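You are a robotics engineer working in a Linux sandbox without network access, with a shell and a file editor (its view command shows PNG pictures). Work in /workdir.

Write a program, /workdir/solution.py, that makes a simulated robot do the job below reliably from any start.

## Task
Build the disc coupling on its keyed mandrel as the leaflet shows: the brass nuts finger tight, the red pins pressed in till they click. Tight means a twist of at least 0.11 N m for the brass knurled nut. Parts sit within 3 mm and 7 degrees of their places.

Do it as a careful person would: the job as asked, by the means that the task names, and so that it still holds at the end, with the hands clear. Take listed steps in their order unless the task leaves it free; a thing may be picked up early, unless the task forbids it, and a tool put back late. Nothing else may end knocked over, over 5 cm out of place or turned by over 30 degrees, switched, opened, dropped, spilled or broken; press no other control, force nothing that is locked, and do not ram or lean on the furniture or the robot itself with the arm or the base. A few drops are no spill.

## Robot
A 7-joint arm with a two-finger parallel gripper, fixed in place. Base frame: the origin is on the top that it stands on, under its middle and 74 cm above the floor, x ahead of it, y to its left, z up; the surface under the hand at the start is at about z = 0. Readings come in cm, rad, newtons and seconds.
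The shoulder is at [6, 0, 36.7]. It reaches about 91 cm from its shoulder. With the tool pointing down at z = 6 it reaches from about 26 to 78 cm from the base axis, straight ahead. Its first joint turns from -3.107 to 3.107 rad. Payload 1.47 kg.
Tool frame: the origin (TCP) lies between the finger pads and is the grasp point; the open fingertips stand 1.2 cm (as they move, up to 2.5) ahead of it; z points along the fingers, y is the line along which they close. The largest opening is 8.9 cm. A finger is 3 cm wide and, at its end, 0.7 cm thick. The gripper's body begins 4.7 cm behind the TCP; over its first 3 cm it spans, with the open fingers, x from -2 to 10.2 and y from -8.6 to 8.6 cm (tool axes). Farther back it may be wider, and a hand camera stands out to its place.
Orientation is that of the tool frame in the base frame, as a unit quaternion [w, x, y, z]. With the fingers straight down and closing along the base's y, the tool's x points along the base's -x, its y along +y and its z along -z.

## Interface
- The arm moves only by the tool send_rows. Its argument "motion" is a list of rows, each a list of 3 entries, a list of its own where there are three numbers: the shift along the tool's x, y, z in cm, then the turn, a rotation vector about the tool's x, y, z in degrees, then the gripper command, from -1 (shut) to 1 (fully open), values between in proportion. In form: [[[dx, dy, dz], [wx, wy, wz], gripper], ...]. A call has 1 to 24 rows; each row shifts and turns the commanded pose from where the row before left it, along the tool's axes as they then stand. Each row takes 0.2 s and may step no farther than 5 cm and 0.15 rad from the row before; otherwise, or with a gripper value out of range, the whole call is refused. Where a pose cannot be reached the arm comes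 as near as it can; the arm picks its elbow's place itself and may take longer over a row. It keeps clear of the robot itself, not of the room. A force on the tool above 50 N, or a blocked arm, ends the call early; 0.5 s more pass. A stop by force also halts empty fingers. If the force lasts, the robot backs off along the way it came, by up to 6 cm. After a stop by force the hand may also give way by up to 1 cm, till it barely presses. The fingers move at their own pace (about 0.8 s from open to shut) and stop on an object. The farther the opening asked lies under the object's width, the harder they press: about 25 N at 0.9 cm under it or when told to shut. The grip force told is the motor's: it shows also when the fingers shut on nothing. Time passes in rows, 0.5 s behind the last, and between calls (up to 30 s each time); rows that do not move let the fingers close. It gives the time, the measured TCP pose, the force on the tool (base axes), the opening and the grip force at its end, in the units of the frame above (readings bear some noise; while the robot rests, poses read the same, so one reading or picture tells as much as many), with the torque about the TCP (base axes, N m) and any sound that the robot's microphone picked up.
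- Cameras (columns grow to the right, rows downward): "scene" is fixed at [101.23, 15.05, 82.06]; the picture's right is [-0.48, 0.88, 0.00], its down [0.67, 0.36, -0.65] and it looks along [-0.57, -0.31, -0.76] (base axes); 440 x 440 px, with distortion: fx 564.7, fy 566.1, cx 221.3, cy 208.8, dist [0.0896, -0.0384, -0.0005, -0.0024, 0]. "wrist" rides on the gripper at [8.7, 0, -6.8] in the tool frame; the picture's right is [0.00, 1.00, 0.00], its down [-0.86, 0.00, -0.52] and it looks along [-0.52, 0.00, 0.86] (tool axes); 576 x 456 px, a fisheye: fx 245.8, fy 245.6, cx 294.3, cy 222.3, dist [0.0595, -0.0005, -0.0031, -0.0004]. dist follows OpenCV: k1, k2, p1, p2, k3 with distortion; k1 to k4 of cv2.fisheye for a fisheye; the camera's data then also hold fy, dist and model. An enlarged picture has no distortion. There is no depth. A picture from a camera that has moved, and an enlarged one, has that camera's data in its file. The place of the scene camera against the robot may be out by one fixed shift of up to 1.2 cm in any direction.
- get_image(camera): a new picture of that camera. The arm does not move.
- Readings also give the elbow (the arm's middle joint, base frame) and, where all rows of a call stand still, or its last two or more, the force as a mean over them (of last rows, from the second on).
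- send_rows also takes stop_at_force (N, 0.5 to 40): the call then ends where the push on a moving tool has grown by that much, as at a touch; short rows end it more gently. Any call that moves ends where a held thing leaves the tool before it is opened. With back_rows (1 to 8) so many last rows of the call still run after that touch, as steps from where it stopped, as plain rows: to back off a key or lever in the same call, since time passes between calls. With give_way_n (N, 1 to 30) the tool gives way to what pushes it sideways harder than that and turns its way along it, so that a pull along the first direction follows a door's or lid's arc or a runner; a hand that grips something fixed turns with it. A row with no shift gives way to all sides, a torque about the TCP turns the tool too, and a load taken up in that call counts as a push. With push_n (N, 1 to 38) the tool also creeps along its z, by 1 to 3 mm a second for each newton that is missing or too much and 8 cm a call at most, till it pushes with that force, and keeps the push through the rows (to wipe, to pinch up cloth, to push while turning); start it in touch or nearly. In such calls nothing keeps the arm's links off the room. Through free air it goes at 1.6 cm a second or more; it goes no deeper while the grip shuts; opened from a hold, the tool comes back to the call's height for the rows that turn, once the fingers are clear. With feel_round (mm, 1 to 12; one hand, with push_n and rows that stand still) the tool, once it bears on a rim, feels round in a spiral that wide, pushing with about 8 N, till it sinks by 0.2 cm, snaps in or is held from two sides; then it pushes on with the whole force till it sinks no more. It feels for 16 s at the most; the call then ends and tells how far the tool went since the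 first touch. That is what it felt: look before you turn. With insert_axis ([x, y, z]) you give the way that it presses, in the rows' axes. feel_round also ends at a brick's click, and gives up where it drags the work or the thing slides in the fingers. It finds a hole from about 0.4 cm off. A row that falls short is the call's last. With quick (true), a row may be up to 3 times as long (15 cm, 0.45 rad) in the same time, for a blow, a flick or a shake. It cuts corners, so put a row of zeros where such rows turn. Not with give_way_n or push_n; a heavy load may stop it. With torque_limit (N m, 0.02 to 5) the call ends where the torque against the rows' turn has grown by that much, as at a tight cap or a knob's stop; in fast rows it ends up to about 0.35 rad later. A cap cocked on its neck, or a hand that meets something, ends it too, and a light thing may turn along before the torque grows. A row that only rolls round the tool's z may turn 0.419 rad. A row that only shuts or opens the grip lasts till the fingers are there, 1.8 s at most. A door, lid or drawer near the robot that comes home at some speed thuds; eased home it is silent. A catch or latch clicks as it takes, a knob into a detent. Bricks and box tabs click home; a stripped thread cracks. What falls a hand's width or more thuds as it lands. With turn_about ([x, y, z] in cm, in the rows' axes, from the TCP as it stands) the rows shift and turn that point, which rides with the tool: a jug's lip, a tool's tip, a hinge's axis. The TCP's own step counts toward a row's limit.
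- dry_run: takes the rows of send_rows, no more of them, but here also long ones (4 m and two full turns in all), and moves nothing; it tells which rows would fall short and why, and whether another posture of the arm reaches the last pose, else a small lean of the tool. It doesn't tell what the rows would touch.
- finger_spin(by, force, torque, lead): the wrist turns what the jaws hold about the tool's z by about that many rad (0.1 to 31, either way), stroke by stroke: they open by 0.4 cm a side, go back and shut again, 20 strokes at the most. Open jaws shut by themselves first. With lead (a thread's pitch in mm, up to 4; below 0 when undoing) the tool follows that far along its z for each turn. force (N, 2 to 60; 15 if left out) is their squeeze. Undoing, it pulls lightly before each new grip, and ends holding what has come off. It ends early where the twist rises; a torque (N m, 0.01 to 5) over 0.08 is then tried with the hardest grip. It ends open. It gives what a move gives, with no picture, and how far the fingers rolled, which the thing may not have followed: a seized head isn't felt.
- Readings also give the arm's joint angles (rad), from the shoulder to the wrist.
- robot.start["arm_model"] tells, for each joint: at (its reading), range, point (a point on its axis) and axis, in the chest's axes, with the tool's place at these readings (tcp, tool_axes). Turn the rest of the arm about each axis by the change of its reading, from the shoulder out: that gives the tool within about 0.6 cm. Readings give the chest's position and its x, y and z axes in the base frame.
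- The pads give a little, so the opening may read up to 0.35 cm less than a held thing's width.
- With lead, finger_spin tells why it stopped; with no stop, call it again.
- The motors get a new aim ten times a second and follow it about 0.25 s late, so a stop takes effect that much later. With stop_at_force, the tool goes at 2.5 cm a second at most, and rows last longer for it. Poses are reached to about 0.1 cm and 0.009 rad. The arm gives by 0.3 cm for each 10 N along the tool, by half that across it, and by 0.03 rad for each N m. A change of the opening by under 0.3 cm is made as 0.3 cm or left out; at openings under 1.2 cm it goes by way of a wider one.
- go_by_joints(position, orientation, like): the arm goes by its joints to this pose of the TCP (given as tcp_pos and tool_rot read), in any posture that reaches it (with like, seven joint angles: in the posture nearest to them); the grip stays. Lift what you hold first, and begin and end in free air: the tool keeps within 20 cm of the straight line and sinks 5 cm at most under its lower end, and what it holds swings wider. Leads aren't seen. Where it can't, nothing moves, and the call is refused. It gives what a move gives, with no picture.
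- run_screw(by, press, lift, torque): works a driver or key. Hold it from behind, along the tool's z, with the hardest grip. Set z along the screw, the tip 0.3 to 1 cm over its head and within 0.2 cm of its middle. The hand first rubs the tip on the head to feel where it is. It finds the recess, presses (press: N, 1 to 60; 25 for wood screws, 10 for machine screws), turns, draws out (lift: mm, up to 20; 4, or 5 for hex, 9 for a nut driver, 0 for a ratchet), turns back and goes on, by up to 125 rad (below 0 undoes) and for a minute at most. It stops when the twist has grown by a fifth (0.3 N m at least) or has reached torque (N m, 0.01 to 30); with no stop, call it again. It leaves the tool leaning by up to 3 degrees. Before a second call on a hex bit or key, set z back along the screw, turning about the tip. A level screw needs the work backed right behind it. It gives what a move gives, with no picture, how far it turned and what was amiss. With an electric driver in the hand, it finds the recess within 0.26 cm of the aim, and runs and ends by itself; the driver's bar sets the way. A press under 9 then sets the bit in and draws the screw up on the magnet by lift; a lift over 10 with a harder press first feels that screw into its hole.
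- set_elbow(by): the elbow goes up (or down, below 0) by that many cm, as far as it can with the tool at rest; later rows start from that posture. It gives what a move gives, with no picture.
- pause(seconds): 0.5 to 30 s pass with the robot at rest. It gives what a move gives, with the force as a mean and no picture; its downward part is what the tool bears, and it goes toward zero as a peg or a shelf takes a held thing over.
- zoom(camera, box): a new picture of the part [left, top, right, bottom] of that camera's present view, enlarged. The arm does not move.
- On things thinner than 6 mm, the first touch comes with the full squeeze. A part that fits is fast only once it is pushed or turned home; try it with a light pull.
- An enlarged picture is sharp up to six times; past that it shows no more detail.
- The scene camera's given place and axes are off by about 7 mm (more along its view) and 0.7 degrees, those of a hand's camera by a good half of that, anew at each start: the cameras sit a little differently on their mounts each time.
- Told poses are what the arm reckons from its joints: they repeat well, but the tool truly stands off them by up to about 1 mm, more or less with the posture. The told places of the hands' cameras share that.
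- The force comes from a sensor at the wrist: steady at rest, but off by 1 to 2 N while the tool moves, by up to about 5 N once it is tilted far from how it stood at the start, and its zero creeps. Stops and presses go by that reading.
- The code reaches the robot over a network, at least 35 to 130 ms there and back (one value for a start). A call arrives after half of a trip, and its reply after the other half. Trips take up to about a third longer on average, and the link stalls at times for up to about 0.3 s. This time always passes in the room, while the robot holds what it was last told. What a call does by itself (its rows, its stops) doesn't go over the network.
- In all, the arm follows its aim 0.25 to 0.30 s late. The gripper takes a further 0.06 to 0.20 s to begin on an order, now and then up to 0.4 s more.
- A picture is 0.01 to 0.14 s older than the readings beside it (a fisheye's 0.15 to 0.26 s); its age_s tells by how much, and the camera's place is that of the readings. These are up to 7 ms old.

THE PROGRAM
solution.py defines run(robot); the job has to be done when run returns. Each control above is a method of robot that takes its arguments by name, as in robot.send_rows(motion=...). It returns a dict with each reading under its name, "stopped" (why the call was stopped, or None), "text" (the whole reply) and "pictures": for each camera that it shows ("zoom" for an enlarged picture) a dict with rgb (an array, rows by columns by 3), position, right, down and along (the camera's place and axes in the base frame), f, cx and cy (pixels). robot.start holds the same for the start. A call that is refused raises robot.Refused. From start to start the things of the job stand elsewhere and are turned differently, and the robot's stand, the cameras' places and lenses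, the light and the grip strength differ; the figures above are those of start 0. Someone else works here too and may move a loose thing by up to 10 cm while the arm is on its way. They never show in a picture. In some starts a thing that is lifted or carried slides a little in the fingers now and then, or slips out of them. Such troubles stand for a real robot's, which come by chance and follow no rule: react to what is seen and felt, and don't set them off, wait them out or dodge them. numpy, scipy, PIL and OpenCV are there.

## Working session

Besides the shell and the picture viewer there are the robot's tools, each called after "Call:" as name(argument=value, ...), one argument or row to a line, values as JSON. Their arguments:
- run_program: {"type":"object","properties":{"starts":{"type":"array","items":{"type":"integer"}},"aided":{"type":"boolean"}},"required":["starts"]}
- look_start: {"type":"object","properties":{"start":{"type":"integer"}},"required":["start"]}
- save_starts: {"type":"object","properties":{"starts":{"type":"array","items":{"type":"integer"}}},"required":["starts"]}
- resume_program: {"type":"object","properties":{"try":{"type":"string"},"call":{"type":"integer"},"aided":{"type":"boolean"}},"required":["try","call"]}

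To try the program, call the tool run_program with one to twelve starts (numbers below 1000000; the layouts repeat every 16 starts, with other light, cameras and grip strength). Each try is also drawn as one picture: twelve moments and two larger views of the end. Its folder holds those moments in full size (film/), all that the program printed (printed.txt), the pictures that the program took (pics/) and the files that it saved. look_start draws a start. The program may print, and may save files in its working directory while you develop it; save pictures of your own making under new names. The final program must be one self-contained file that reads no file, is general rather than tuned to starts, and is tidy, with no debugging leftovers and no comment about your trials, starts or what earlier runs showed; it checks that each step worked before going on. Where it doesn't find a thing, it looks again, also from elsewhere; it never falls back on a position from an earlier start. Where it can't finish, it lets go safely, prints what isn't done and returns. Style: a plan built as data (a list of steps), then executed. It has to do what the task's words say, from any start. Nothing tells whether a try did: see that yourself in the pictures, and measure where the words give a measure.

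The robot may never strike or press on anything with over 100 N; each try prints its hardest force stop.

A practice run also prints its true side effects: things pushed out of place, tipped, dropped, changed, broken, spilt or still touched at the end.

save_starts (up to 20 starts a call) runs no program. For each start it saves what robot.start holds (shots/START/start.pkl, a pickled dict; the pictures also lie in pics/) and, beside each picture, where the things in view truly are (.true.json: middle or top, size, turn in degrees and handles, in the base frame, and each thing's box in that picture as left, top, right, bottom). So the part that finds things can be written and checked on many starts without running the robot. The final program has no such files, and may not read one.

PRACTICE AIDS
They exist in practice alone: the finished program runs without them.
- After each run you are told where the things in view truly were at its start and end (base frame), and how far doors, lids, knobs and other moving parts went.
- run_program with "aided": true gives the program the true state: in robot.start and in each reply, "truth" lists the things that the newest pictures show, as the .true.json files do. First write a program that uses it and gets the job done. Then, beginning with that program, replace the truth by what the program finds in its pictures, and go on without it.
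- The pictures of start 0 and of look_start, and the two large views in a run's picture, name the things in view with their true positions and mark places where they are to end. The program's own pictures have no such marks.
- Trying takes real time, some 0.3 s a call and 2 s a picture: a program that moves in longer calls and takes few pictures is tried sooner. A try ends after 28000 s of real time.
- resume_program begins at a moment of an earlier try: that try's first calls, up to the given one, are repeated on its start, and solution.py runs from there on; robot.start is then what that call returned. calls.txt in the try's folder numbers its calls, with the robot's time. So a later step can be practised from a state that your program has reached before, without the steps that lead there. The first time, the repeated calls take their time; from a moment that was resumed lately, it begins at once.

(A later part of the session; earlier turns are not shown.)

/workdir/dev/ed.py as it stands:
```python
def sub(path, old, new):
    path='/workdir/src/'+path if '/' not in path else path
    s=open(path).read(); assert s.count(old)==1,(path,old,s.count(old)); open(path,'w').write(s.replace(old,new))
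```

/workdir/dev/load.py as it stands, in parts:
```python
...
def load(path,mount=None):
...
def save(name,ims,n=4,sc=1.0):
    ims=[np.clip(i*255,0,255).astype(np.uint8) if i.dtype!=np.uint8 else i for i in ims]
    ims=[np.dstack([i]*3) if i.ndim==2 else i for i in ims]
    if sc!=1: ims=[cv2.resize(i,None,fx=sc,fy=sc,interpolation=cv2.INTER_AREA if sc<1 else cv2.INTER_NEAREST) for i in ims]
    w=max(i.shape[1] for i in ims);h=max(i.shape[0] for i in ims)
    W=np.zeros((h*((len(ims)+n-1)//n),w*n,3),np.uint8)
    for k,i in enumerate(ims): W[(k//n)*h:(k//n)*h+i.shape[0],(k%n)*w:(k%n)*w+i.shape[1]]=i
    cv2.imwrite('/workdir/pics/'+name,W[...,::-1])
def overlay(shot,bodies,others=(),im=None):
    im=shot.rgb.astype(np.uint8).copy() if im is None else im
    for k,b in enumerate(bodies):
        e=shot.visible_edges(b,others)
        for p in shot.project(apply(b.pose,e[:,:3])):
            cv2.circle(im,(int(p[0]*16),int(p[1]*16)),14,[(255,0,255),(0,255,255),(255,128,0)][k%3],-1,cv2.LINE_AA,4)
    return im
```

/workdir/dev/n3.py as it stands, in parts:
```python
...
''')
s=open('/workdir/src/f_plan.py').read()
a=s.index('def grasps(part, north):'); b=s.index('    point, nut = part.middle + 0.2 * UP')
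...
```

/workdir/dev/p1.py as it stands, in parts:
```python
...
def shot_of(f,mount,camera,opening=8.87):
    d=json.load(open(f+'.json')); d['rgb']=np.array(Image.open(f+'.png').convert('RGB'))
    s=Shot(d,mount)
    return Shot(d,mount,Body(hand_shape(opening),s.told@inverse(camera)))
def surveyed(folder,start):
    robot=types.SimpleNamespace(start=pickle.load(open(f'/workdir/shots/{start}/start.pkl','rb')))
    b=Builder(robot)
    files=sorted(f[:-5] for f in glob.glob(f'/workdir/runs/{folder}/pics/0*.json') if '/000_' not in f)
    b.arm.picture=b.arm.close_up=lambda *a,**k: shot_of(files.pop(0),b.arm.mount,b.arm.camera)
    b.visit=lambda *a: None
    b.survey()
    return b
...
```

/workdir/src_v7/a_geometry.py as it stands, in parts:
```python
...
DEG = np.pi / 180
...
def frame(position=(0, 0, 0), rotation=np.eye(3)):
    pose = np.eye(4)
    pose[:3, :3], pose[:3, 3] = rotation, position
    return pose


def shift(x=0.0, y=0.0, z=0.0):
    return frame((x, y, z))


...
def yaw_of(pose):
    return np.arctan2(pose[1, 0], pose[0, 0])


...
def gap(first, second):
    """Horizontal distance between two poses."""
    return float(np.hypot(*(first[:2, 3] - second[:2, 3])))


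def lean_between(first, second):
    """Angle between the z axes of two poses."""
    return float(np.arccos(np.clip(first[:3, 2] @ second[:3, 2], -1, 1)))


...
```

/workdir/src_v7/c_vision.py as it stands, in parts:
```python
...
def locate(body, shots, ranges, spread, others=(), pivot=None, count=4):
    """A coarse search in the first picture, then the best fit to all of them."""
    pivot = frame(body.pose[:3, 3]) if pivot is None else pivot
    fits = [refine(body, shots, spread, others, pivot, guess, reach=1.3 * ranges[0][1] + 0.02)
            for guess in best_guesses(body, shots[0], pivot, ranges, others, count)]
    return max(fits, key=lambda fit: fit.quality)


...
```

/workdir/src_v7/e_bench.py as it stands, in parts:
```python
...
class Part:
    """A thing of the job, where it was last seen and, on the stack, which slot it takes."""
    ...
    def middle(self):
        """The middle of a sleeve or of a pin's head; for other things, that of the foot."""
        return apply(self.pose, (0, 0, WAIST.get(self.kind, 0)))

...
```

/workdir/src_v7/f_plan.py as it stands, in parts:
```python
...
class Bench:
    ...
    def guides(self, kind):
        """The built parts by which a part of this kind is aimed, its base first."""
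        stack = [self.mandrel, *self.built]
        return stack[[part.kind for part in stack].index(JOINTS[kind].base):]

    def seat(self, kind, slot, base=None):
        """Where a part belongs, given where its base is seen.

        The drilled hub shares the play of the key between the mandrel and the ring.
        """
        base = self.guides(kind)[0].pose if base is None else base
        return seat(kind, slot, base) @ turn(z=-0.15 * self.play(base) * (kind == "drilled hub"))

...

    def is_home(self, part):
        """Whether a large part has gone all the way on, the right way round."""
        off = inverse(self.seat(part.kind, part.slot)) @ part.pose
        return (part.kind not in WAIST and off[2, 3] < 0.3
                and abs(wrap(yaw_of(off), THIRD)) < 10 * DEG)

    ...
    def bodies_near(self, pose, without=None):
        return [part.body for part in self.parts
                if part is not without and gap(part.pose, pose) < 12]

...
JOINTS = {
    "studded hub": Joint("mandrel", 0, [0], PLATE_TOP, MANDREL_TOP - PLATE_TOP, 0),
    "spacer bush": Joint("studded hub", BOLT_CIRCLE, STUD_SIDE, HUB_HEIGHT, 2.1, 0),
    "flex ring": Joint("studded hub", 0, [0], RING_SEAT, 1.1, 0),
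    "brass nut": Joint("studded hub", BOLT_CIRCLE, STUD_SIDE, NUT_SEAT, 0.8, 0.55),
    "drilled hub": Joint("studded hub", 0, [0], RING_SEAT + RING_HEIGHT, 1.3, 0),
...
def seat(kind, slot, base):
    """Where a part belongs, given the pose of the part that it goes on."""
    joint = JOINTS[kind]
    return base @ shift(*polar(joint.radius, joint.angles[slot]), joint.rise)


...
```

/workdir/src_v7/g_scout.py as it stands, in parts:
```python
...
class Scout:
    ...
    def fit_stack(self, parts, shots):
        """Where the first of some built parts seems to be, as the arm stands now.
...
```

```bash
cd /workdir && cat src/d_arm.py | head -230; grep -n "ELBOW_FOLDED\|FOLDED_REACH" src/*.py
```

```text
# ---------------------------------------------------------------- the arm

class Kinematics:
    """The arm's model, for many postures at once."""

    def __init__(self, start):
        model, chest = start["arm_model"], np.array(start["chest position"])
        self.rest = np.array(model["at"])
        self.low, self.high = np.array(model["range"]).T + [[0.06], [-0.06]]
        self.points = np.array(model["point"]) + chest
        self.axes = np.array(model["axis"]) / np.linalg.norm(model["axis"], axis=1)[:, None]
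        self.tool = frame(np.array(model["tcp"]) + chest,
                          Rotation.from_matrix(np.array(model["tool_axes"]).T).as_matrix())
        self.shoulder = self.points[1]

    def forward(self, joints):
        """Tool poses, and a point on and the direction of each joint's axis."""
        rotation, offset = np.tile(np.eye(3), (len(joints), 1, 1)), np.zeros((len(joints), 3))
        points, axes = [], []
        for point, axis, angle in zip(self.points, self.axes, (joints - self.rest).T):
            points.append(rotation @ point + offset)
            axes.append(rotation @ axis)
            rotation = rotation @ Rotation.from_rotvec(angle[:, None] * axis).as_matrix()
            offset = points[-1] - rotation @ point
        poses = np.tile(np.eye(4), (len(joints), 1, 1))
        poses[:, :3, :3], poses[:, :3, 3] = rotation, offset
        return poses @ self.tool, np.stack(points, axis=1), np.stack(axes, axis=1)

    def descend(self, targets, joints, rounds=40):
        """Damped least squares from the given postures; also tells which arrived."""
        joints = np.clip(joints, self.low, self.high)
        for _ in range(rounds):
            poses, points, axes = self.forward(joints)
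            turns = targets[:, :3, :3] @ poses[:, :3, :3].transpose(0, 2, 1)
            error = np.hstack([(targets[:, :3, 3] - poses[:, :3, 3]) / 30,
                               Rotation.from_matrix(turns).as_rotvec()])
            if abs(error).max() < 1e-4:
                break
            slopes = np.concatenate([np.cross(axes, poses[:, None, :3, 3] - points) / 30, axes], 2)
            ease = np.tile([1, 1, 0.3, 1, 0.7, 1, 1], (len(joints), 1))
            for _ in range(2):
                eased = slopes * ease[..., None]
                normal = eased.transpose(0, 2, 1) @ eased + 4e-4 * np.eye(6)
                step = (eased @ np.linalg.solve(normal, error[..., None]))[..., 0] * ease
                ease = ease * ~(((joints <= self.low) & (step < 0))
                                | ((joints >= self.high) & (step > 0)))
            step /= np.maximum(1, abs(step).max(axis=1) / 0.4)[:, None]
            joints = np.clip(joints + step, self.low, self.high)
        return joints, np.linalg.norm(error, axis=1) < 2e-3

    def strain(self, joints):
        """How far a posture is from an easy one: elbow up, joints well within their ranges."""
        room = np.minimum(joints - self.low, self.high - joints)
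        return (abs(joints[..., 2]) + 0.3 * abs(joints[..., 4])
                + 3 * np.clip(0.3 - room, 0, None).sum(axis=-1)
                + 3 * np.clip(0.8 - joints[..., 3], 0, None))

    def wrist(self, poses):
        """Where the wrist is, from the shoulder, for each tool pose."""
        return poses[:, :3, 3] - 22 * poses[:, :3, 2] - self.shoulder

    def solve(self, targets):
        """The easiest posture for each pose, and its strain (infinite if out of reach)."""
        targets = np.asarray(targets)
        bearing = np.arctan2(*self.wrist(targets)[:, 1::-1].T)
        heading = np.arctan2(targets[:, 0, 1], -targets[:, 1, 1])
        seeds = np.tile([0, 0.3, 0, 2.1, 0, 0.7, 0], (3, len(targets), 1))
        seeds[..., 0] = bearing
        seeds[..., 6] = wrap(bearing - heading + np.array([[0], [0.9], [-0.9]]))
        joints, arrived = self.descend(np.tile(targets, (3, 1, 1)), seeds.reshape(-1, 7))
        strain = np.where(arrived, self.strain(joints), np.inf).reshape(3, -1)
        best = strain.argmin(axis=0), np.arange(len(targets))
        return joints.reshape(3, -1, 7)[best], strain[best]

    def follow(self, target, joints):
        """The posture near `joints` that reaches the pose, or None."""
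        joints, arrived = self.descend(target[None], np.array([joints], float))
        return joints[0] if arrived[0] else None


class Refusal(Setback):
    """The robot would not make a move."""


class Arm:
    """The robot's controls, in terms of poses, with its latest readings."""

    def __init__(self, robot):
        self.robot, self.model = robot, Kinematics(robot.start)
        self.mount, self.grip = Mount(), 1.0
        self.note(robot.start)
        self.aimed, self.wide = self.pose, Shot(robot.start["pictures"]["wrist"], self.mount)
        self.camera = inverse(self.pose) @ self.wide.told

    def note(self, reply):
        w, x, y, z = reply["tool_rot"]
        self.pose = frame(reply["tcp_pos"], Rotation.from_quat([x, y, z, w]).as_matrix())
        self.joints, self.opening = np.array(reply["joint angles"]), reply["opening"]
        self.force = np.array(reply.get("mean force", reply["wrist_force"]))
        self.reply = reply
        return reply

    def command(self, name, **arguments):
        try:
            return self.note(getattr(self.robot, name)(**arguments))
        except self.robot.Refused as refusal:
            raise Refusal(f"{name} was refused: {refusal}") from None

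    def rows(self, start, target, step):
        """Rows along the straight line between two poses."""
        change = untwist(inverse(start) @ target)
        count = int(np.ceil(max(np.linalg.norm(change[:3]) / step,
                                np.linalg.norm(change[3:]) / 0.12, 1)))
        turns = Rotation.from_rotvec(np.arange(count)[:, None] * change[3:] / count)
        return [[offset.tolist(), (change[3:] / count / DEG).tolist(), self.grip]
                for offset in turns.inv().apply(change[:3] / count)]

    def still(self, count):
        return [[[0, 0, 0], [0, 0, 0], self.grip]] * count

    def glide(self, target, step=2.0, **options):
        """Moves in a straight line; tells whether it got there without being stopped.

        Rows count from the commanded pose, about which the arm scatters a little, so only a
        share of the last miss is made good.
        """
        start = between(self.aimed, self.pose, 0.3)
        rows, self.aimed = self.rows(start, target, step), target
        for first in range(0, len(rows), 24):
            if self.command("send_rows", motion=rows[first:first + 24], **options)["stopped"]:
                way, gone = (target - start)[:3, 3], (self.pose - start)[:3, 3]
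                self.aimed = between(start, target, np.clip(gone @ way / (way @ way + 1e-9), 0, 1))
                return False
        return True

    def can_glide(self, target):
        rows = self.rows(self.pose, target, 5.0)
        return len(rows) <= 24 and not self.robot.dry_run(motion=rows).get("would fall short")

    def swing(self, posture):
        """Goes by the joints, in legs short enough to keep to an even course."""
        legs = int(np.ceil((abs(posture - self.joints) / [*[0.8] * 6, 1.7]).max()))
        for joints in np.linspace(self.joints, posture, legs + 1)[1:]:
            course = self.model.forward(np.linspace(self.joints, joints, 3)[1:])[0]
            x, y, z, w = Rotation.from_matrix(course[-1, :3, :3]).as_quat().tolist()
            try:
                self.command("go_by_joints", position=course[-1, :3, 3].tolist(),
                             orientation=[w, x, y, z], like=joints.tolist())
                self.aimed = self.pose if self.reply["stopped"] else course[-1]
            except Refusal:
                for pose in course:
                    if not (self.can_glide(pose) and self.glide(pose)):
                        raise
            if self.reply["stopped"]:
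                raise Setback(f"the arm was stopped on its way: {self.reply['stopped']}")

    def jaws(self, opening):
        self.grip = float(np.clip(2 * opening / MAX_OPENING - 1, -1, 1))
        self.command("send_rows", motion=self.still(1))

    def meets_twist(self, torque):
        """Rolls the hand slowly, shut for the while; tells whether the twist grew that much."""
        opening = self.opening
        if self.joints[6] > 1:
            self.glide(self.pose @ turn(z=-1))
        self.jaws(0)
        rows = [[[0, 0, 0], [0, 0, 3], self.grip]] * 16
        stopped = self.command("send_rows", motion=rows, torque_limit=torque)["stopped"]
        self.aimed = self.pose
        trace("wrung", stopped, self.reply["wrist_torque"])
        self.jaws(opening)
        return "torque grew" in (stopped or "")

    def settle(self):
        self.command("pause", seconds=0.5)

    def hand(self):
        return Body(hand_shape(self.opening), self.pose)

    def picture(self):
        return Shot(self.robot.get_image(camera="wrist")["pictures"]["wrist"], self.mount,
                    self.hand())

    def close_up(self, points, margin=0.5):
        """An enlarged picture that takes in the points and `margin` cm round them."""
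        camera = self.pose @ self.camera @ self.mount.error
        points = np.reshape(points, (-1, 3))
        pixels = self.wide.project(points, camera)
        border = margin * self.wide.lens["f"] / np.linalg.norm(points[0] - camera[:3, 3])
        half = np.clip(np.ptp(pixels, axis=0).max() / 2 + border, 46, 165)
        size = np.array(self.wide.rgb.shape[1::-1])
        centre = np.clip((pixels.min(axis=0) + pixels.max(axis=0)) / 2, half, size - half)
        box = [int(value) for value in (*(centre - half), *(centre + half))]
        return Shot(self.robot.zoom(camera="wrist", box=box)["pictures"]["zoom"], self.mount,
                    self.hand())


src/f_plan.py:5:CRUISE, FOLDED_REACH, ELBOW_ASIDE, ELBOW_FOLDED = 6.5, 24, 1.3, 2.55
src/f_plan.py:206:                     + 0.8 * np.clip(FOLDED_REACH - reach, 0, None))
src/g_scout.py:65:        folded = np.clip(joints[:, 3] - ELBOW_FOLDED, 0, None)
```

```bash
cd /workdir && ls runs/*/log.pkl | wc -l; du -shc runs/*/log.pkl | tail -1; python - <<'E'
import pickle,glob
f=sorted(glob.glob('runs/*/log.pkl'))[-1]
L=pickle.load(open(f,'rb'))
m=L[0][2].get('arm_model')
print(f,m)
E
```

```text
87
7.8G	total
runs/041_start12/log.pkl {'at': [1.01892, -0.58783, -0.47665, 2.56773, -0.28571, 1.12434, -2.40192], 'range': [[-3.05433, 3.05433], [-2.02458, 2.05949], [-3.05433, 3.05433], [-0.05236, 3.15905], [-3.05433, 3.05433], [-1.65806, 3.10669], [-3.05433, 3.05433]], 'point': [[6.0, 0.0, 0.0], [6.0, 0.0, 0.0], [-2.52, -13.84, 24.39], [1.57, -11.79, 26.97], [28.24, 9.57, 18.9], [28.24, 9.57, 18.9], [33.86, 14.7, 9.21]], 'axis': [[0.0, 0.0, 1.0], [-0.8516, 0.5242, 0.0], [-0.2907, -0.4722, 0.8322], [-0.5565, 0.7909, 0.2544], [0.6666, 0.6078, -0.4315], [-0.6737, 0.739, 0.0002], [0.0001, 0.0004, -1.0]], 'slides': [False, False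, False, False, False, False, False], 'tcp': [33.87, 14.7, -5.77], 'tool_axes': [[-1.0, 0.0004, -0.0001], [0.0004, 1.0, 0.0004], [0.0001, 0.0004, -1.0]]}
```

```bash
cd /workdir; grep -l "_resumed\|robot.start *=" dev/*.py | xargs ls -t | head -5; for f in n1 n2 n3 n4 p1; do echo "== $f"; head -45 dev/$f.py; done; cat dev/replay.py | head -70
```

```text
dev/t15.py
dev/harness.py
dev/t8.py
dev/t5.py
== n1
from load import *
import json
from PIL import Image
def shot_of(path,mount=None):
    d=json.load(open(path+'.json')); d['rgb']=np.array(Image.open(path+'.png').convert('RGB'))
    return Shot(d,mount or Mount())
if __name__=='__main__':
  ims=[]
  for p,box in (('runs/032_start2013/pics/000_scene',(170,60,390,220)),('runs/032_start2008/pics/502_zoom',(416,0,576,160)),('runs/032_start2008/pics/545_wrist',None),('runs/032_start2008/pics/533_wrist',None)):
    s=shot_of('/workdir/'+p)
    if box is None:
        c=s.project(np.array([8,0,5.])); box=(int(c[0])-70,max(int(c[1])-60,0),int(c[0])+70,max(int(c[1])-60,0)+120)
    k=640/(box[2]-box[0])
    im=(255*(s.rgb[box[1]:box[3],box[0]:box[2]]/255.)**0.55).astype(np.uint8); im=cv2.resize(im,None,fx=k,fy=k,interpolation=cv2.INTER_CUBIC)
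    def dots(P,c):
        for q in (s.project(P)+0.5-box[:2])*k: cv2.circle(im,(int(q[0]),int(q[1])),1,c,-1)
    cs=[(13.6,-13),(13.6,22),(-16,22),(-16,-13)]
    for z,c in ((10,(255,0,255)),(6,(0,255,255))):
        for i in range(4): dots(np.linspace((*cs[i-1],z),(*cs[i],z),30),c)
    dots(arc(10,0,60)[:,:3],(255,255,0))
    ims.append(im)
  save('a1.png',ims,2)
== n2
from load import *
from scipy.optimize import minimize
import sys
res=[]
for folder in sorted(glob.glob('/workdir/runs/030_start*')):
    st=pickle.load(open(sorted(glob.glob(folder+'/state_*.pkl'))[2],'rb'))
    log,shots,_,mount=load(folder); mount.error=st['mount']; del log
    shots=[s for s in shots if s.index<50 and s.kind=='zoom']
    def edges(x1,y0,zb,zt):
        return {'fb':line((x1,y0,zb),(x1,y0+20,zb),60),'ft':line((x1,y0,zt),(x1,y0+20,zt),60),'sb':line((x1,y0,zb),(x1-20,y0,zb),60),'st':line((x1,y0,zt),(x1-20,y0,zt),60)}
    for s in shots:
        out={}
        for nm in ('fb','sb'):
            if nm=='fb' and s.eye[0]<20 or nm=='sb' and s.eye[1]>-20: continue
            best=[]
            for d in np.arange(-1.5,1.51,0.05):
                e=edges(13+d*(nm=='fb'),-13+d*(nm=='sb'),6,10)[nm]; e=e[s.sees(e[:,:3])]
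                if len(e)<12: continue
                p,n=s.outline(e); g=np.linalg.norm(sample(s.features,p+n)-sample(s.features,p-n),axis=1); best.append((np.median(g),d))
            if best: out[nm]=np.round(max(best),2).tolist()
        if out: print(folder[-3:],s.index,s.eye.round(0),out)
== n3
from ed import sub
# ---- shapes
sub('b_shapes.py','''STAND_TOP, COLUMN_RADIUS, COLUMN_TOP, TALLEST = 10.0, 6.5, 42.0, 27.5
''','''# The robot stands on a slab that juts out over a round pedestal.
STAND_BOTTOM, STAND_TOP, PEDESTAL_RADIUS = 5.8, 10.0, 11.0
COLUMN_RADIUS, COLUMN_TOP, TALLEST = 6.5, 42.0, 27.5
''')
sub('b_shapes.py','''# The hubs with the edges of their undersides too, for when they have fallen over.
OVERTURNED = {
''','''# The large parts with the edges of their undersides too, for when they have fallen over.
OVERTURNED = {
    "flex ring": SHAPES["flex ring"].plus(
        [arc(0.335, 0, 14, polar(BOLT_CIRCLE, angle)) for angle in KEY_SIDE + STUD_SIDE], []),
''')
sub('b_shapes.py','''STAND = Shape([(slab(-16, 13.6, -13, 22), 6, STAND_TOP)], extent=22.5)
MAX_OPENING, FINGER_HALF_WIDTH = 8.9, 1.52

''','''STAND = Shape([(slab(-16, 13.6, -13, 22), STAND_BOTTOM, STAND_TOP)], extent=22.5)
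MAX_OPENING, FINGER_HALF_WIDTH = 8.9, 1.52


def from_stand(points):
    """How far points lie outside the outline of the robot's stand."""
    return STAND.solids[0][0](points[..., 0], points[..., 1])

''')
sub('c_vision.py','''        self.mount, self.hand, self.blockers = mount, hand, [hand] if hand else []
''','''        self.mount, self.hand = mount, hand
        self.blockers = [hand, Body(STAND, frame())] if hand else []
''')
# ---- bench
sub('e_bench.py','''           "drilled hub": {0: 0, 117.3: 2.97, INVERTED: HUB_HEIGHT}, "flex ring": {0: 0}}''',
'''           "drilled hub": {0: 0, 117.3: 2.97, INVERTED: HUB_HEIGHT},
           "flex ring": {0: 0, INVERTED: RING_HEIGHT}}''')
sub('e_bench.py','''    from_stand = STAND.solids[0][0](ground[..., 0], ground[..., 1])
    hidden &= from_stand > 3
''','''    off_stand, off_axis = from_stand(ground), np.linalg.norm(ground, axis=2)
    hidden &= off_stand > 3
''')
sub('e_bench.py','STAND_TOP * (from_stand < 0.2)','STAND_TOP * (off_stand < 0.2)')
sub('e_bench.py','& (from_stand > 2)))','& (off_stand > 2)))')
sub('e_bench.py','heights[np.linalg.norm(ground, axis=2) < COLUMN_RADIUS]','heights[off_axis < COLUMN_RADIUS]')
sub('e_bench.py','''    return heights, top & ~grid.grow(large, -1.5) & (from_stand > 0)''',
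'''    return heights, top & ~grid.grow(large, -1.5) & (off_stand > -5) & (off_axis > PEDESTAL_RADIUS)''')
sub('e_bench.py','''def identify(kind, place, shots, others=()):''','''def locate_leaning(part, shots, others):
== n4
"""mock: an inverted ring, and small parts under the stand"""
from mock import *
import mock
def setup(seed):
    bench,K=bench_of(seed); log=pickle.load(open(survey_dir(seed)+'/log.pkl','rb'))
    r=Fake(log[0][2]); r.notes=notes=[]
    def trace(*a,**k):
        if a[0] in('relocate',): notes.append(f'{a[3]}')
        if a[0]=='set down': notes.append(f'down at {a[5].round(1)} tilt {np.degrees(np.arccos(-r.pose[2,2])):.0f} lean {lean_between(r.pose@r.b.held,frame())/DEG:.0f} low {apply(r.pose@r.b.held,r.b.load.shape.skin)[:,2].min():.1f}')
    core.trace=trace
    core.Arm.close_up=lambda *a,**k: types.SimpleNamespace(blockers=[])
    core.locate=core.refine=lambda body,*a,**k: Fit(body.pose,.9)
    core.identify=lambda *a,**k: Fit(None,0)
    b=Builder(r); b.bench=bench; r.b=b; bench.depth=40
    return r,b,bench,notes
def ring(seed):
    r,b,bench,notes=setup(seed); t=time.time()
    p=[p for p in bench.loose if p.kind=='flex ring'][0]
    p.pose=resting(p.kind,p.middle*[1,1,0],seed*1.0,180).pose
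    try: notes.append(str(b.relocate(p)))
    except Setback as e: notes.append(str(e)[:40])
    return f'{seed} {time.time()-t:.0f}s '+' '.join(notes)
def under(a):
    seed,kind,x,y,h=a
    r,b,bench,notes=setup(seed); t=time.time()
    p=[p for p in bench.loose if p.kind==kind][0]
    p.pose=resting(kind,np.array([x,y,0]),h*DEG,90 if kind=='red pin' else 0).pose
    try:
        list(b.vantages(p.middle*[1,1,0])); cam=(r.pose@b.arm.camera)[:3,3]
        notes.append(f'hidden {STAND.hides(p.points[::30],cam,0).mean():.1f}')
    except Setback as e: notes.append('V '+str(e)[:40])
    d=-from_stand(p.middle)
    try: notes.append(str(b.relocate(p)))
    except Setback as e: notes.append(str(e)[:40])
    return f'{a} depth {d:.1f} {time.time()-t:.0f}s '+' '.join(notes)
if __name__=='__main__':
  from multiprocessing import Pool
  cv2.setNumThreads(1)
  P=Pool(2,maxtasksperchild=1)
  if 'ring' in sys.argv:
    for l in P.imap(ring,range(16)): print(l,flush=True)
  if 'under' in sys.argv:
    for l in P.imap(under,[(8,'red pin',10.6,-8.1,103),(8,'red pin',12.5,-3,10),(8,'red pin',13,5,50),(8,'spacer bush',11.5,-8,0),(8,'brass nut',14.5,-8,0),(9,'red pin',10,14,130),(9,'red pin',12,20,0),(11,'spacer bush',8,-11.5,0),(11,'spacer bush',6,-14,0),(12,'red pin',11,20,70),(15,'brass nut',2,-13.5,0),(13,'red pin',10,-11,200)]): print(l,flush=True)
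== p1
from load import *
import json,sys,types
from PIL import Image
core.trace=lambda *a,**k: print('  ',*[np.round(x,3) if isinstance(x,(np.ndarray,float)) else x for x in a])
def shot_of(f,mount,camera,opening=8.87):
    d=json.load(open(f+'.json')); d['rgb']=np.array(Image.open(f+'.png').convert('RGB'))
    s=Shot(d,mount)
    return Shot(d,mount,Body(hand_shape(opening),s.told@inverse(camera)))
def surveyed(folder,start):
    robot=types.SimpleNamespace(start=pickle.load(open(f'/workdir/shots/{start}/start.pkl','rb')))
    b=Builder(robot)
    files=sorted(f[:-5] for f in glob.glob(f'/workdir/runs/{folder}/pics/0*.json') if '/000_' not in f)
    b.arm.picture=b.arm.close_up=lambda *a,**k: shot_of(files.pop(0),b.arm.mount,b.arm.camera)
    b.visit=lambda *a: None
    b.survey()
    return b
if __name__=='__main__':
    b=surveyed('037_start3005',3005); B=b.bench
    print('plate yaw',yaw_of(B.mandrel.pose)/DEG,B.mandrel.pose[:3,3],untwist(b.arm.mount.error))
    for kind,j in JOINTS.items():
        for k in range(len(j.angles)): B.built.append(Part(kind,B.seat(kind,k),k))
    for n,op in((644,0),(648,4.8)):
        s=shot_of(f'/workdir/runs/037_start3005/pics/{n}_zoom',b.arm.mount,b.arm.camera,op)
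        g=B.guides('red pin'); b.fit_stack(g,[s]); print(n,B.play(g[0].pose)/DEG)
        save(f'c{n}.png',[overlay(s,[joined(g)])],1)
"""Replays a logged try offline (replies are streamed from disk) and reports memory."""
import pickle,sys,os,resource,time,subprocess
folder=f'/workdir/runs/{sys.argv[1]}'
tmp=f'/tmp/replay_{sys.argv[1]}.pkl'
if not os.path.exists(tmp):
    subprocess.run([sys.executable,'-c',f"import pickle\nf=open('{tmp}','wb')\nfor x in pickle.load(open('{folder}/log.pkl','rb')): pickle.dump(x,f)"])
from load import *
f=open(tmp,'rb')
class Refused(Exception): pass
class R:
    Refused=Refused
    start=pickle.load(f)[2]; n=0; peak=0
    def __getattr__(s,name):
        def call(**a):
            nm,args,r=pickle.load(f); R.n+=1
            if nm!=name: print('diverged',R.n,nm,name); sys.exit()
            p=resource.getrusage(0).ru_maxrss//1000
            if p>R.peak+8: print(R.n,name,'now',rss(),'peak',p,flush=True); R.peak=p
            if 'refused' in r: raise Refused(r['refused'])
            return r
        return call
core.trace=lambda *a,**k:None
print('base',rss())
core.run(R())
```

```bash
cd /workdir && grep -n "^def locate" -A48 src/c_vision.py | head -150; grep -n "def best_fit" -A13 src/e_bench.py; grep -n "def headings_to_try" -A5 src/e_bench.py; grep -nE "^(STANCES|WAIST|RADIUS|LYING|PLATE_TOP|HUB_HEIGHT|RING_|BOLT_CIRCLE|MANDREL|FLANGE|PIN_|BUSH_)" -A2 src/b_shapes.py; grep -n "^class Shape" -A50 src/b_shapes.py | grep -n "def covers" -A10
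```

```text
229:def locate(body, shots, ranges, spread, others=(), pivot=None, count=4):
230-    """A coarse search in the first picture, then the best fit to all of them."""
231-    pivot = frame(body.pose[:3, 3]) if pivot is None else pivot
232-    fits = [refine(body, shots, spread, others, pivot, guess, reach=1.3 * ranges[0][1] + 0.02)
233-            for guess in best_guesses(body, shots[0], pivot, ranges, others, count)]
234-    return max(fits, key=lambda fit: fit.quality)
235-
236-
237:def locate_plate(plate, shot, reach):
238-    ranges = {0: (reach, 0.25), 1: (reach, 0.25), 2: (1.5, 0.5), 5: (4 * reach * DEG, 2.5 * DEG)}
239-    return locate(Body(SHAPES["mandrel"], plate), [shot], ranges, [3, 3, 2, 0.02, 0.02, 1])
240-
241-
242-def calibrate(mount, plate, shots):
243-    """Fits the camera's mounting error and the plate's place together to several views."""
244-    shape = SHAPES["mandrel"]
245-    spread = np.array([0.5] * 3 + [0.01] * 3 + [5, 5, 0.005, 1e-3, 1e-3, 1])
246-    fits = [(shot, locate_plate(plate, shot, 1.5)) for shot in shots]
247-    views = [(shot, fit.pose) for shot, fit in fits if fit.quality > 0.5]
248-    if len(views) < 2:
249-        raise Setback("the mandrel's plate is not in clear view")
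250-    value = np.concatenate([untwist(mount.error), np.zeros(6)])
251-
252-    def residuals(v):
253-        return np.concatenate([misses(m, plate @ twist(v[6:]), m.shot.told @ twist(v[:6]))
254-                               for m in matches])
255-
256-    matches = [match_edges(Body(shape, pose), shot, (), 0.06) for shot, pose in views]
257-    for noise in (20, 5, 1.5, 0.8, 0.6, 0.6):
258-        value = robust_step(residuals, np.concatenate([m.weights for m in matches]), noise,
259-                            value, spread)
260-        mount.error, pose = twist(value[:6]), plate @ twist(value[6:])
261-        if noise < 1:
262-            matches = [match_edges(Body(shape, pose), shot, (), 0.1) for shot, _ in views]
263-    return Fit(levelled(pose), support(matches, pose))
264-
265-
266-def brightness(shots, points, others=()):
267-    """Median brightness of those of the points that the pictures show; None if too few."""
268-    values = np.concatenate([sample(shot.smooth, shot.project(points)).mean(axis=1)
269-                             [shot.sees(points, others)] for shot in shots])
270-    return float(np.median(values)) if len(values) >= 3 else None
271-
272-
273-def turn_to_key(plate, shots):
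274-    """The plate's pose, of two like ones, that has the black key on its x axis."""
275-    key = [(1.15, 0, z) for z in np.arange(2, 7, 0.5)]
276-    post = Body(Shape([(disc(0.95), 0, MANDREL_TOP)]), plate)
277-    return min((plate, plate @ turn(z=np.pi)),
278-               key=lambda pose: brightness(shots, apply(pose, key), [post]) or 1)
279-
280-
300:def best_fit(guesses, shots, others):
301-    """Fits a part that rests roughly as one of the guesses has it."""
302-    kind = guesses[0].kind
303-    fits = [locate_loose(guess, shots[:1], others, 0.6 if kind in WAIST else 2.4, 15 * DEG, 1)
304-            for guess in guesses]
305-    fits.sort(key=lambda fit: -fit.quality)
306-    fits = [locate_loose(Part(kind, fit.pose), shots, others, 0.3, 6 * DEG, 1) for fit in fits[:3]]
307-    if kind not in WAIST and max(fit.quality for fit in fits) < 0.8:
308-        leaning = [locate_leaning(Part(kind, fit.pose), shots, others) for fit in fits]
309-        fits += [Fit(pose, quality - 0.08) for pose, quality in leaning]
310-    return max(fits, key=lambda fit: fit.quality)
311-
312-
313-def newcomers(shots, earlier, vacated, plate, kind):
295:def headings_to_try(kind, tilt):
296-    count = 12 if tilt % INVERTED else 1 if kind in WAIST else 4
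297-    return (np.arange(count) - count // 2) * 30 * DEG
298-
299-
300-def best_fit(guesses, shots, others):
3:BOLT_CIRCLE = 3.8
4:PLATE_TOP, MANDREL_TOP = 1.0, 7.4
5:HUB_HEIGHT, FLANGE, STUD_TOP = 2.8, 0.9, 4.9
6:BUSH_HEIGHT, NUT_HEIGHT, RING_THICKNESS, RING_HEIGHT = 1.0, 1.6, 0.3, 1.3
7:PIN_SHANK, PIN_LENGTH = 2.0, 3.2
8-# The robot stands on a slab that juts out over a round pedestal.
9-STAND_BOTTOM, STAND_TOP, PEDESTAL_RADIUS = 5.8, 10.0, 11.0
41:118-    def covers(self, point, margin):
42-119-        """Whether a point lies over or under the shape, grown by `margin`."""
43-120-        return any(outline(point[0], point[1]) < margin for outline, _, _ in self.solids)
44-121-
45-122-    @property
46-123-    def skin(self):
47-124-        """Points that cover the surface."""
48-125-        if self._skin is None:
49-126-            x, y = np.meshgrid(*[np.arange(-self.extent, self.extent, 0.14)] * 2)
50-127-            points = []
51-128-            for outline, bottom, top in self.solids:
```

View /workdir/runs/044_start3021/film.png

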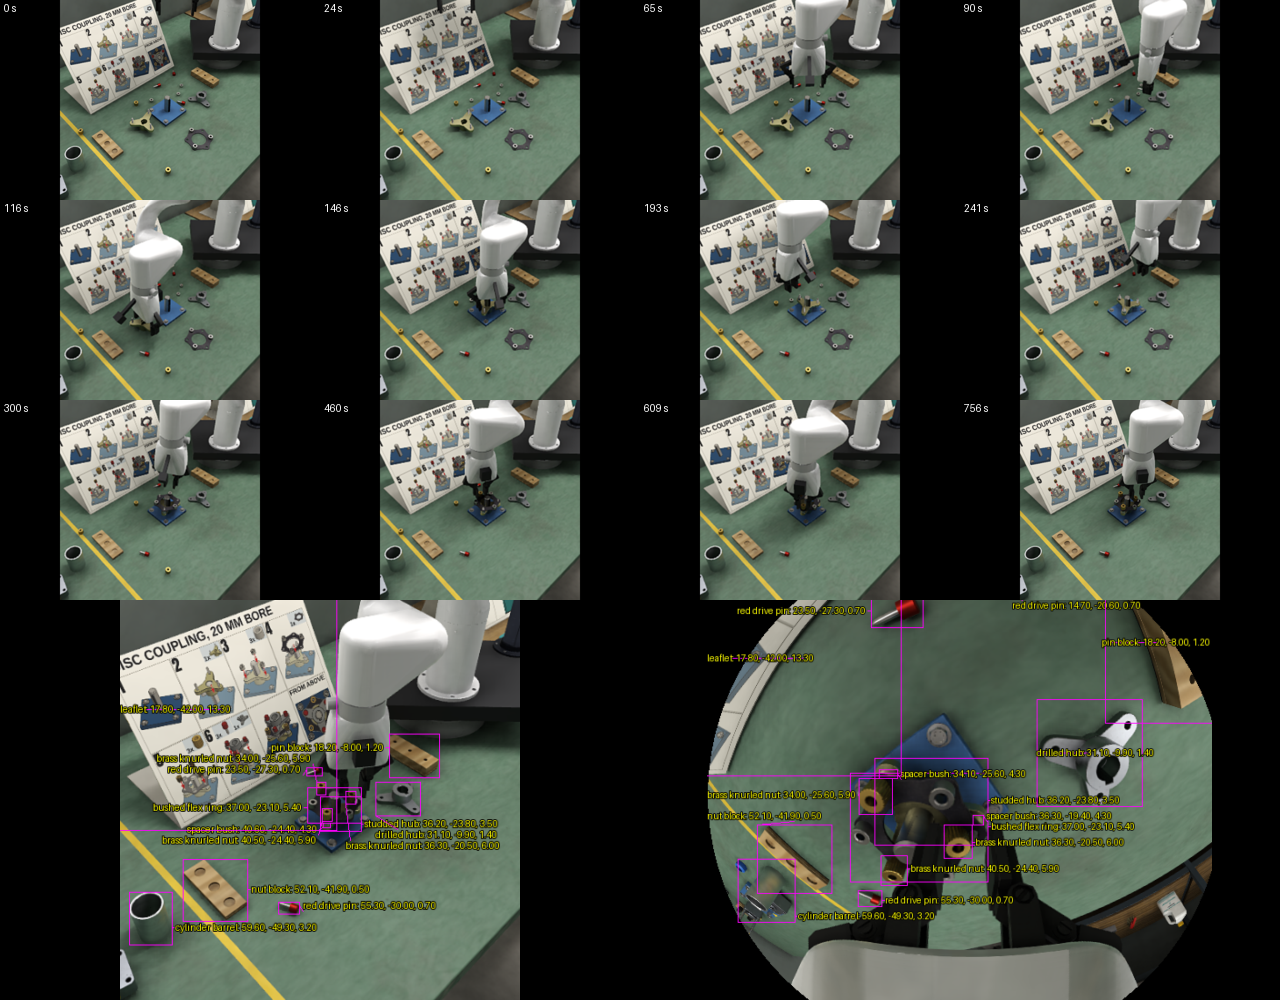

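Call:
save_starts(
  starts=[3021],
)

```text
shots/3021: start.pkl, pics/000_scene.true.json, pics/000_wrist.true.json
```

```bash
cd /workdir && cat > dev/q1.py <<'E'
import pickle,glob,numpy as np,os
for f in sorted(glob.glob('/workdir/runs/0[234]*/log.pkl'))[::-1]:
    L=pickle.load(open(f,'rb')); prev=None
    for n,a,r in L:
        if n=='finger_spin' and 'tcp_pos' in r:
            d=np.array(r['tcp_pos'])-prev['tcp_pos']
            print(f.split('/')[-2],round(a['by'],2),*np.round(prev['joint angles'],2),'|',*np.round(r['joint angles'],2),'|',round(np.hypot(*d[:2]),2),round(d[2],2),r.get('fingers rolled'),r.get('strokes'),(r['stopped'] or '-')[:25].replace(' ','_'),flush=True)
        if 'tcp_pos' in r: prev=r
E
(timeout 200 python dev/q1.py > /tmp/spins.txt 2>&1 &) ; grep -n "^def best_guesses" -A28 src/c_vision.py; cat dev/t15.py; cat dev/load.py | head -30; grep -n "^STANCES" -B4 -A6 src/e_bench.py; cat dev/ed.py
```

```text
197:def best_guesses(body, shot, pivot, ranges, others, count):
198-    """Tries a grid of poses about `pivot` and returns the best, unlike each other.
199-
200-    `ranges` maps an axis (0 to 2 shifts, 3 to 5 turns) to its half range and step.
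201-    """
202-    axes = [np.arange(-int(half / step + 0.5), int(half / step + 0.5) + 1) * step
203-            for half, step in (ranges.get(axis, (0, 1)) for axis in range(6))]
204-    steps = np.array([ranges.get(axis, (0, 1))[1] for axis in range(6)])
205-    edges = shot.visible_edges(body, others)
206-    if len(edges) < 10:
207-        return [body.pose]
208-    rest = inverse(pivot) @ body.pose
209-    edges = moved(rest, edges[::len(edges) // 160 + 1])
210-    blur = max(0.7, 0.5 * min(ranges[a][1] for a in ranges if a < 3) * shot.scale(pivot[:3, 3]))
211-    field = cv2.GaussianBlur(edge_field(shot.features, 0.012), (0, 0), blur)
212-    shifts = np.array(list(product(*axes[:3])))
213-    values, scores = [], []
214-    for rotation in product(*axes[3:]):
215-        turned = moved(pivot @ turn(*rotation), edges)
216-        normals = shot.outline(turned)[1]
217-        wanted = np.column_stack([normals[:, 0] ** 2 - normals[:, 1] ** 2, 2 * normals.prod(1)])
218-        pixels = shot.project(turned[:, :3] + (shifts @ pivot[:3, :3].T)[:, None])
219-        scores.append((sample(field, pixels) * wanted).sum(axis=2).mean(axis=1))
220-        values.append(np.hstack([shifts, np.tile(rotation, (len(shifts), 1))]))
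221-    values, scores, guesses = np.vstack(values), np.concatenate(scores), []
222-    for _ in range(count):
223-        value = values[scores.argmax()]
224-        guesses.append(pivot @ twist(value) @ rest)
225-        scores[(abs(values - value) / steps).max(axis=1) < 1.5] = -1


import json as _json, glob as _glob
from PIL import Image as _Image
_CASES = {2013: ("032_start2013", "fit the flex ring", {"studded hub": [0], "spacer bush": [0, 1, 2]}, 1),
          2008: ("032_start2008", "insert red pin 3", {"studded hub": [0], "spacer bush": [0, 1, 2], "flex ring": [0], "brass nut": [0, 1, 2], "drilled hub": [0], "red pin": None}, 1)}


def _from_pictures(robot, start):
    folder, step, built, _ = _CASES[start]
    robot.start = _pickle.load(open(f"/workdir/shots/{start}/start.pkl", "rb"))
    builder = Builder(robot)
    files = sorted(f[:-5] for f in _glob.glob(f"/workdir/runs/{folder}/pics/0*.json") if "/000_" not in f)
    def saved(*a, **k):
        f = files.pop(0)
        d = _json.load(open(f + ".json")); d["rgb"] = np.array(_Image.open(f + ".png").convert("RGB"))
        shot = Shot(d, builder.arm.mount)
        return Shot(d, builder.arm.mount, Body(hand_shape(8.87), shot.told @ inverse(builder.arm.camera)))
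    builder.arm.picture = builder.arm.close_up = saved
    builder.visit = lambda *a: None
    builder.survey()
    del builder.arm.picture, builder.arm.close_up, builder.visit
    b = builder.bench
    for kind, slots in built.items():
        if slots is None:
            slots = [k for k in range(3) if min(gap(b.seat(kind, k), shift(*p)) for p in _PINS) < 1.5]
        for slot in slots:
            b.built.append(Part(kind, b.seat(kind, slot), slot))
    builder.arm.note(robot.pause(seconds=0.5))
    builder.arm.aimed, builder.arm.grip = builder.arm.pose, 2 * builder.arm.opening / 8.9 - 1
    return builder, [s.name for s in PLAN].index(step)


_PINS = [(46.8, -6.5), (44.7, -12.7)]


def _main(robot):
    start = 2013 if robot.start["time_s"] < 800 else 2008
    builder, first = _from_pictures(robot, start)
    trace("resumed", [(p.kind, p.slot) for p in builder.bench.built])
    builder.look_again()
    for step in PLAN[first:first + _CASES[start][3]]:
        trace("STEP", step.name, builder=builder)
        print(step.name, attempt(builder, step))
    builder.withdraw()


TRIES = 4
run = _harness(_main)
import glob, pickle, subprocess, os
import numpy as np
src=''.join(open(f).read() for f in sorted(glob.glob('/workdir/src/[a-z]_*.py')))
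open('/workdir/dev/core.py','w').write(src)
from core import *
import core
def pose_of(r):
    w,x,y,z=r['tool_rot']; return frame(r['tcp_pos'],Rotation.from_quat([x,y,z,w]).as_matrix())
def load(path,mount=None):
    log=pickle.load(open(path+'/log.pkl','rb'))
    mount=mount or Mount(); shots=[]; truth={}
    for i,(name,args,r) in enumerate(log):
        if 'tcp_pos' in r: pose,op=pose_of(r),r['opening']
        if name in('get_image','zoom'):
            pic=list(r['pictures'].values())[0]
            s=Shot(pic,mount,Body(hand_shape(op),pose)); s.kind=name; s.index=i; s.truth=r.get('truth'); shots.append(s)
        t=r.get('truth') or []
        if isinstance(t,dict): t=t.get('things',[])
        for th in t: truth[(th['name'],tuple(np.round(th['centre'],0)))]=th
    return log,shots,list(truth.values()),mount
def survey_dir(s): return glob.glob(f'/workdir/runs/00[789]_start{s}')[0]
def save(name,ims,n=4,sc=1.0):
    ims=[np.clip(i*255,0,255).astype(np.uint8) if i.dtype!=np.uint8 else i for i in ims]
    ims=[np.dstack([i]*3) if i.ndim==2 else i for i in ims]
    if sc!=1: ims=[cv2.resize(i,None,fx=sc,fy=sc,interpolation=cv2.INTER_AREA if sc<1 else cv2.INTER_NEAREST) for i in ims]
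    w=max(i.shape[1] for i in ims);h=max(i.shape[0] for i in ims)
    W=np.zeros((h*((len(ims)+n-1)//n),w*n,3),np.uint8)
    for k,i in enumerate(ims): W[(k//n)*h:(k//n)*h+i.shape[0],(k%n)*w:(k%n)*w+i.shape[1]]=i
    cv2.imwrite('/workdir/pics/'+name,W[...,::-1])
def overlay(shot,bodies,others=(),im=None):
10-            "spacer bush": (BUSH_HEIGHT, DEG)}
11-UPRIGHT = [0.3, 0.3, 0.01, 1e-4, 1e-4, 0.1]
12-# How a kind can rest: for each tilt of its axis, in degrees, how high its middle then is.
13-LYING, PROPPED, INVERTED = 90, 112, 180
14:STANCES = {"spacer bush": {0: 0.5, LYING: 0.7}, "brass nut": {0: 0.8, LYING: 0.8, INVERTED: 0.8},
15-           "red pin": {LYING: 0.7, PROPPED: 0.87, INVERTED: 0.6},
16-           "studded hub": {0: 0, 62.7: 1.69, 108: 3.6, INVERTED: STUD_TOP},
17-           "drilled hub": {0: 0, 117.3: 2.97, INVERTED: HUB_HEIGHT},
18-           "flex ring": {0: 0, INVERTED: RING_HEIGHT}}
19-
20-
def sub(path, old, new):
    path='/workdir/src/'+path if '/' not in path else path
    s=open(path).read(); assert s.count(old)==1,(path,old,s.count(old)); open(path,'w').write(s.replace(old,new))
```

```bash
cd /workdir && rm -rf src_v7_backup && cp -r src src_v7_backup && cd dev && cat > q2.py <<'E'
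from ed import sub
sub('e_bench.py','''def identify(kind, place, shots, others=()):''','''def locate_perched(sleeve, shots, others):
    """Fits a sleeve that stands on the stack and may lean against something."""
    ranges = {0: (0.6, 0.15), 1: (0.6, 0.15), 3: (20 * DEG, 10 * DEG), 4: (20 * DEG, 10 * DEG)}
    return locate(sleeve.body, shots, ranges, [0.3, 0.3, 0.15, 0.2, 0.2, 0.01], others,
                  frame(sleeve.middle), 2)


def identify(kind, place, shots, others=()):''')
sub('f_plan.py','''    def is_home(self, part):''','''    def perched(self, kind, slot, shots):
        """Yields (quality, part) for the places beside the studs where a sleeve could stand."""
        level, stack = self.seat(kind, slot)[2, 3], np.vstack([p.points for p in self.guides(kind)])
        stack, others = np.vstack([stack, self.mandrel.points]), self.bodies_near(self.mandrel.pose)

        def has_room(part, margin):
            return np.linalg.norm(stack - part.middle, axis=1).min() > margin

        for x, y in product(np.arange(-4.8, 5, 1.2), repeat=2):
            guess = Part(kind, shift(x, y, level) @ frame(self.mandrel.middle * [1, 1, 0]), slot)
            if np.hypot(x, y) < 5.5 and has_room(guess, 0.3):
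                pose, quality = locate_perched(guess, shots, others)
                if has_room(Part(kind, pose), 0.45):
                    yield quality, Part(kind, pose, slot)

    def is_home(self, part):''') if 'def is_home' in open('/workdir/src/f_plan.py').read() else print('NOT IN f_plan')
E
grep -n "def is_home" ../src/*.py; python q2.py; cat > q3.py <<'E'
from p1 import *
import time
core.trace=lambda *a,**k: None
b=surveyed('043_start3021',3021); B=b.bench
print('plate',yaw_of(B.mandrel.pose)/DEG,B.mandrel.pose[:3,3])
for kind in ('studded hub','spacer bush','flex ring'):
    for k in range(len(JOINTS[kind].angles)): B.built.append(Part(kind,B.seat(kind,k),k))
B.built[-1].pose=B.built[-1].pose
for k in range(3):
    if gap(B.seat('brass nut',k),shift(36.3,-19.4))>2: B.built.append(Part('brass nut',B.seat('brass nut',k),k))
    else: slot=k
B.loose=[]
def sh(n,op=2.1): return shot_of(f'/workdir/runs/043_start3021/pics/{n}_zoom',b.arm.mount,b.arm.camera,op)
shots=[sh(n) for n in (382,386,391)]
b.fit_stack(B.guides('brass nut'),shots[:1])
pickle.dump((b.arm.mount.error,B.mandrel.pose,[(p.kind,p.pose,p.slot) for p in B.built]),open('/tmp/q3.pkl','wb'))
for order in ([0,1,2],[1,2,0],[2,0,1]):
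    t=time.time()
    r=sorted(B.perched('brass nut',slot,[shots[i] for i in order]),key=lambda x:-x[0])
    print(order,round(time.time()-t),len(r))
    for q,p in r[:6]: print('   ',round(q,2),p.middle.round(2),round(lean_between(p.pose,frame())/DEG))
save('q3.png',[overlay(s,[r[0][1].body]) for s in shots],3,0.8)
E
timeout 500 python q3.py; wc -l /tmp/spins.txt
```

```text
../src/f_plan.py:70:    def is_home(self, part):
plate 44.95358062817686 [ 36.91978041 -23.24001689   0.        ]
[0, 1, 2] 8 37
    0.7 [ 36.51 -21.26   5.89] 22
    0.68 [ 36.49 -21.25   5.9 ] 22
    0.51 [ 36.44 -21.43   5.87] 16
    0.42 [ 39.17 -28.47   5.9 ] 13
    0.33 [ 38.62 -28.57   5.86] 23
    0.26 [ 41.84 -23.66   5.82] 14
[1, 2, 0] 8 33
    0.69 [ 36.5  -21.25   5.9 ] 22
    0.68 [ 36.49 -21.25   5.9 ] 22
    0.34 [ 41.41 -20.91   5.84] 8
    0.23 [ 32.27 -20.95   5.92] 5
    0.23 [ 34.55 -28.03   5.9 ] 3
    0.22 [ 34.79 -18.69   5.83] 7
[2, 0, 1] 7 41
    0.69 [ 36.5  -21.25   5.9 ] 22
    0.68 [ 36.49 -21.25   5.9 ] 22
    0.53 [ 34.73 -28.33   5.92] 11
    0.51 [ 36.44 -21.43   5.87] 16
    0.37 [ 31.87 -20.6    5.91] 5
    0.35 [ 35.18 -28.23   5.85] 12
316 /tmp/spins.txt
```

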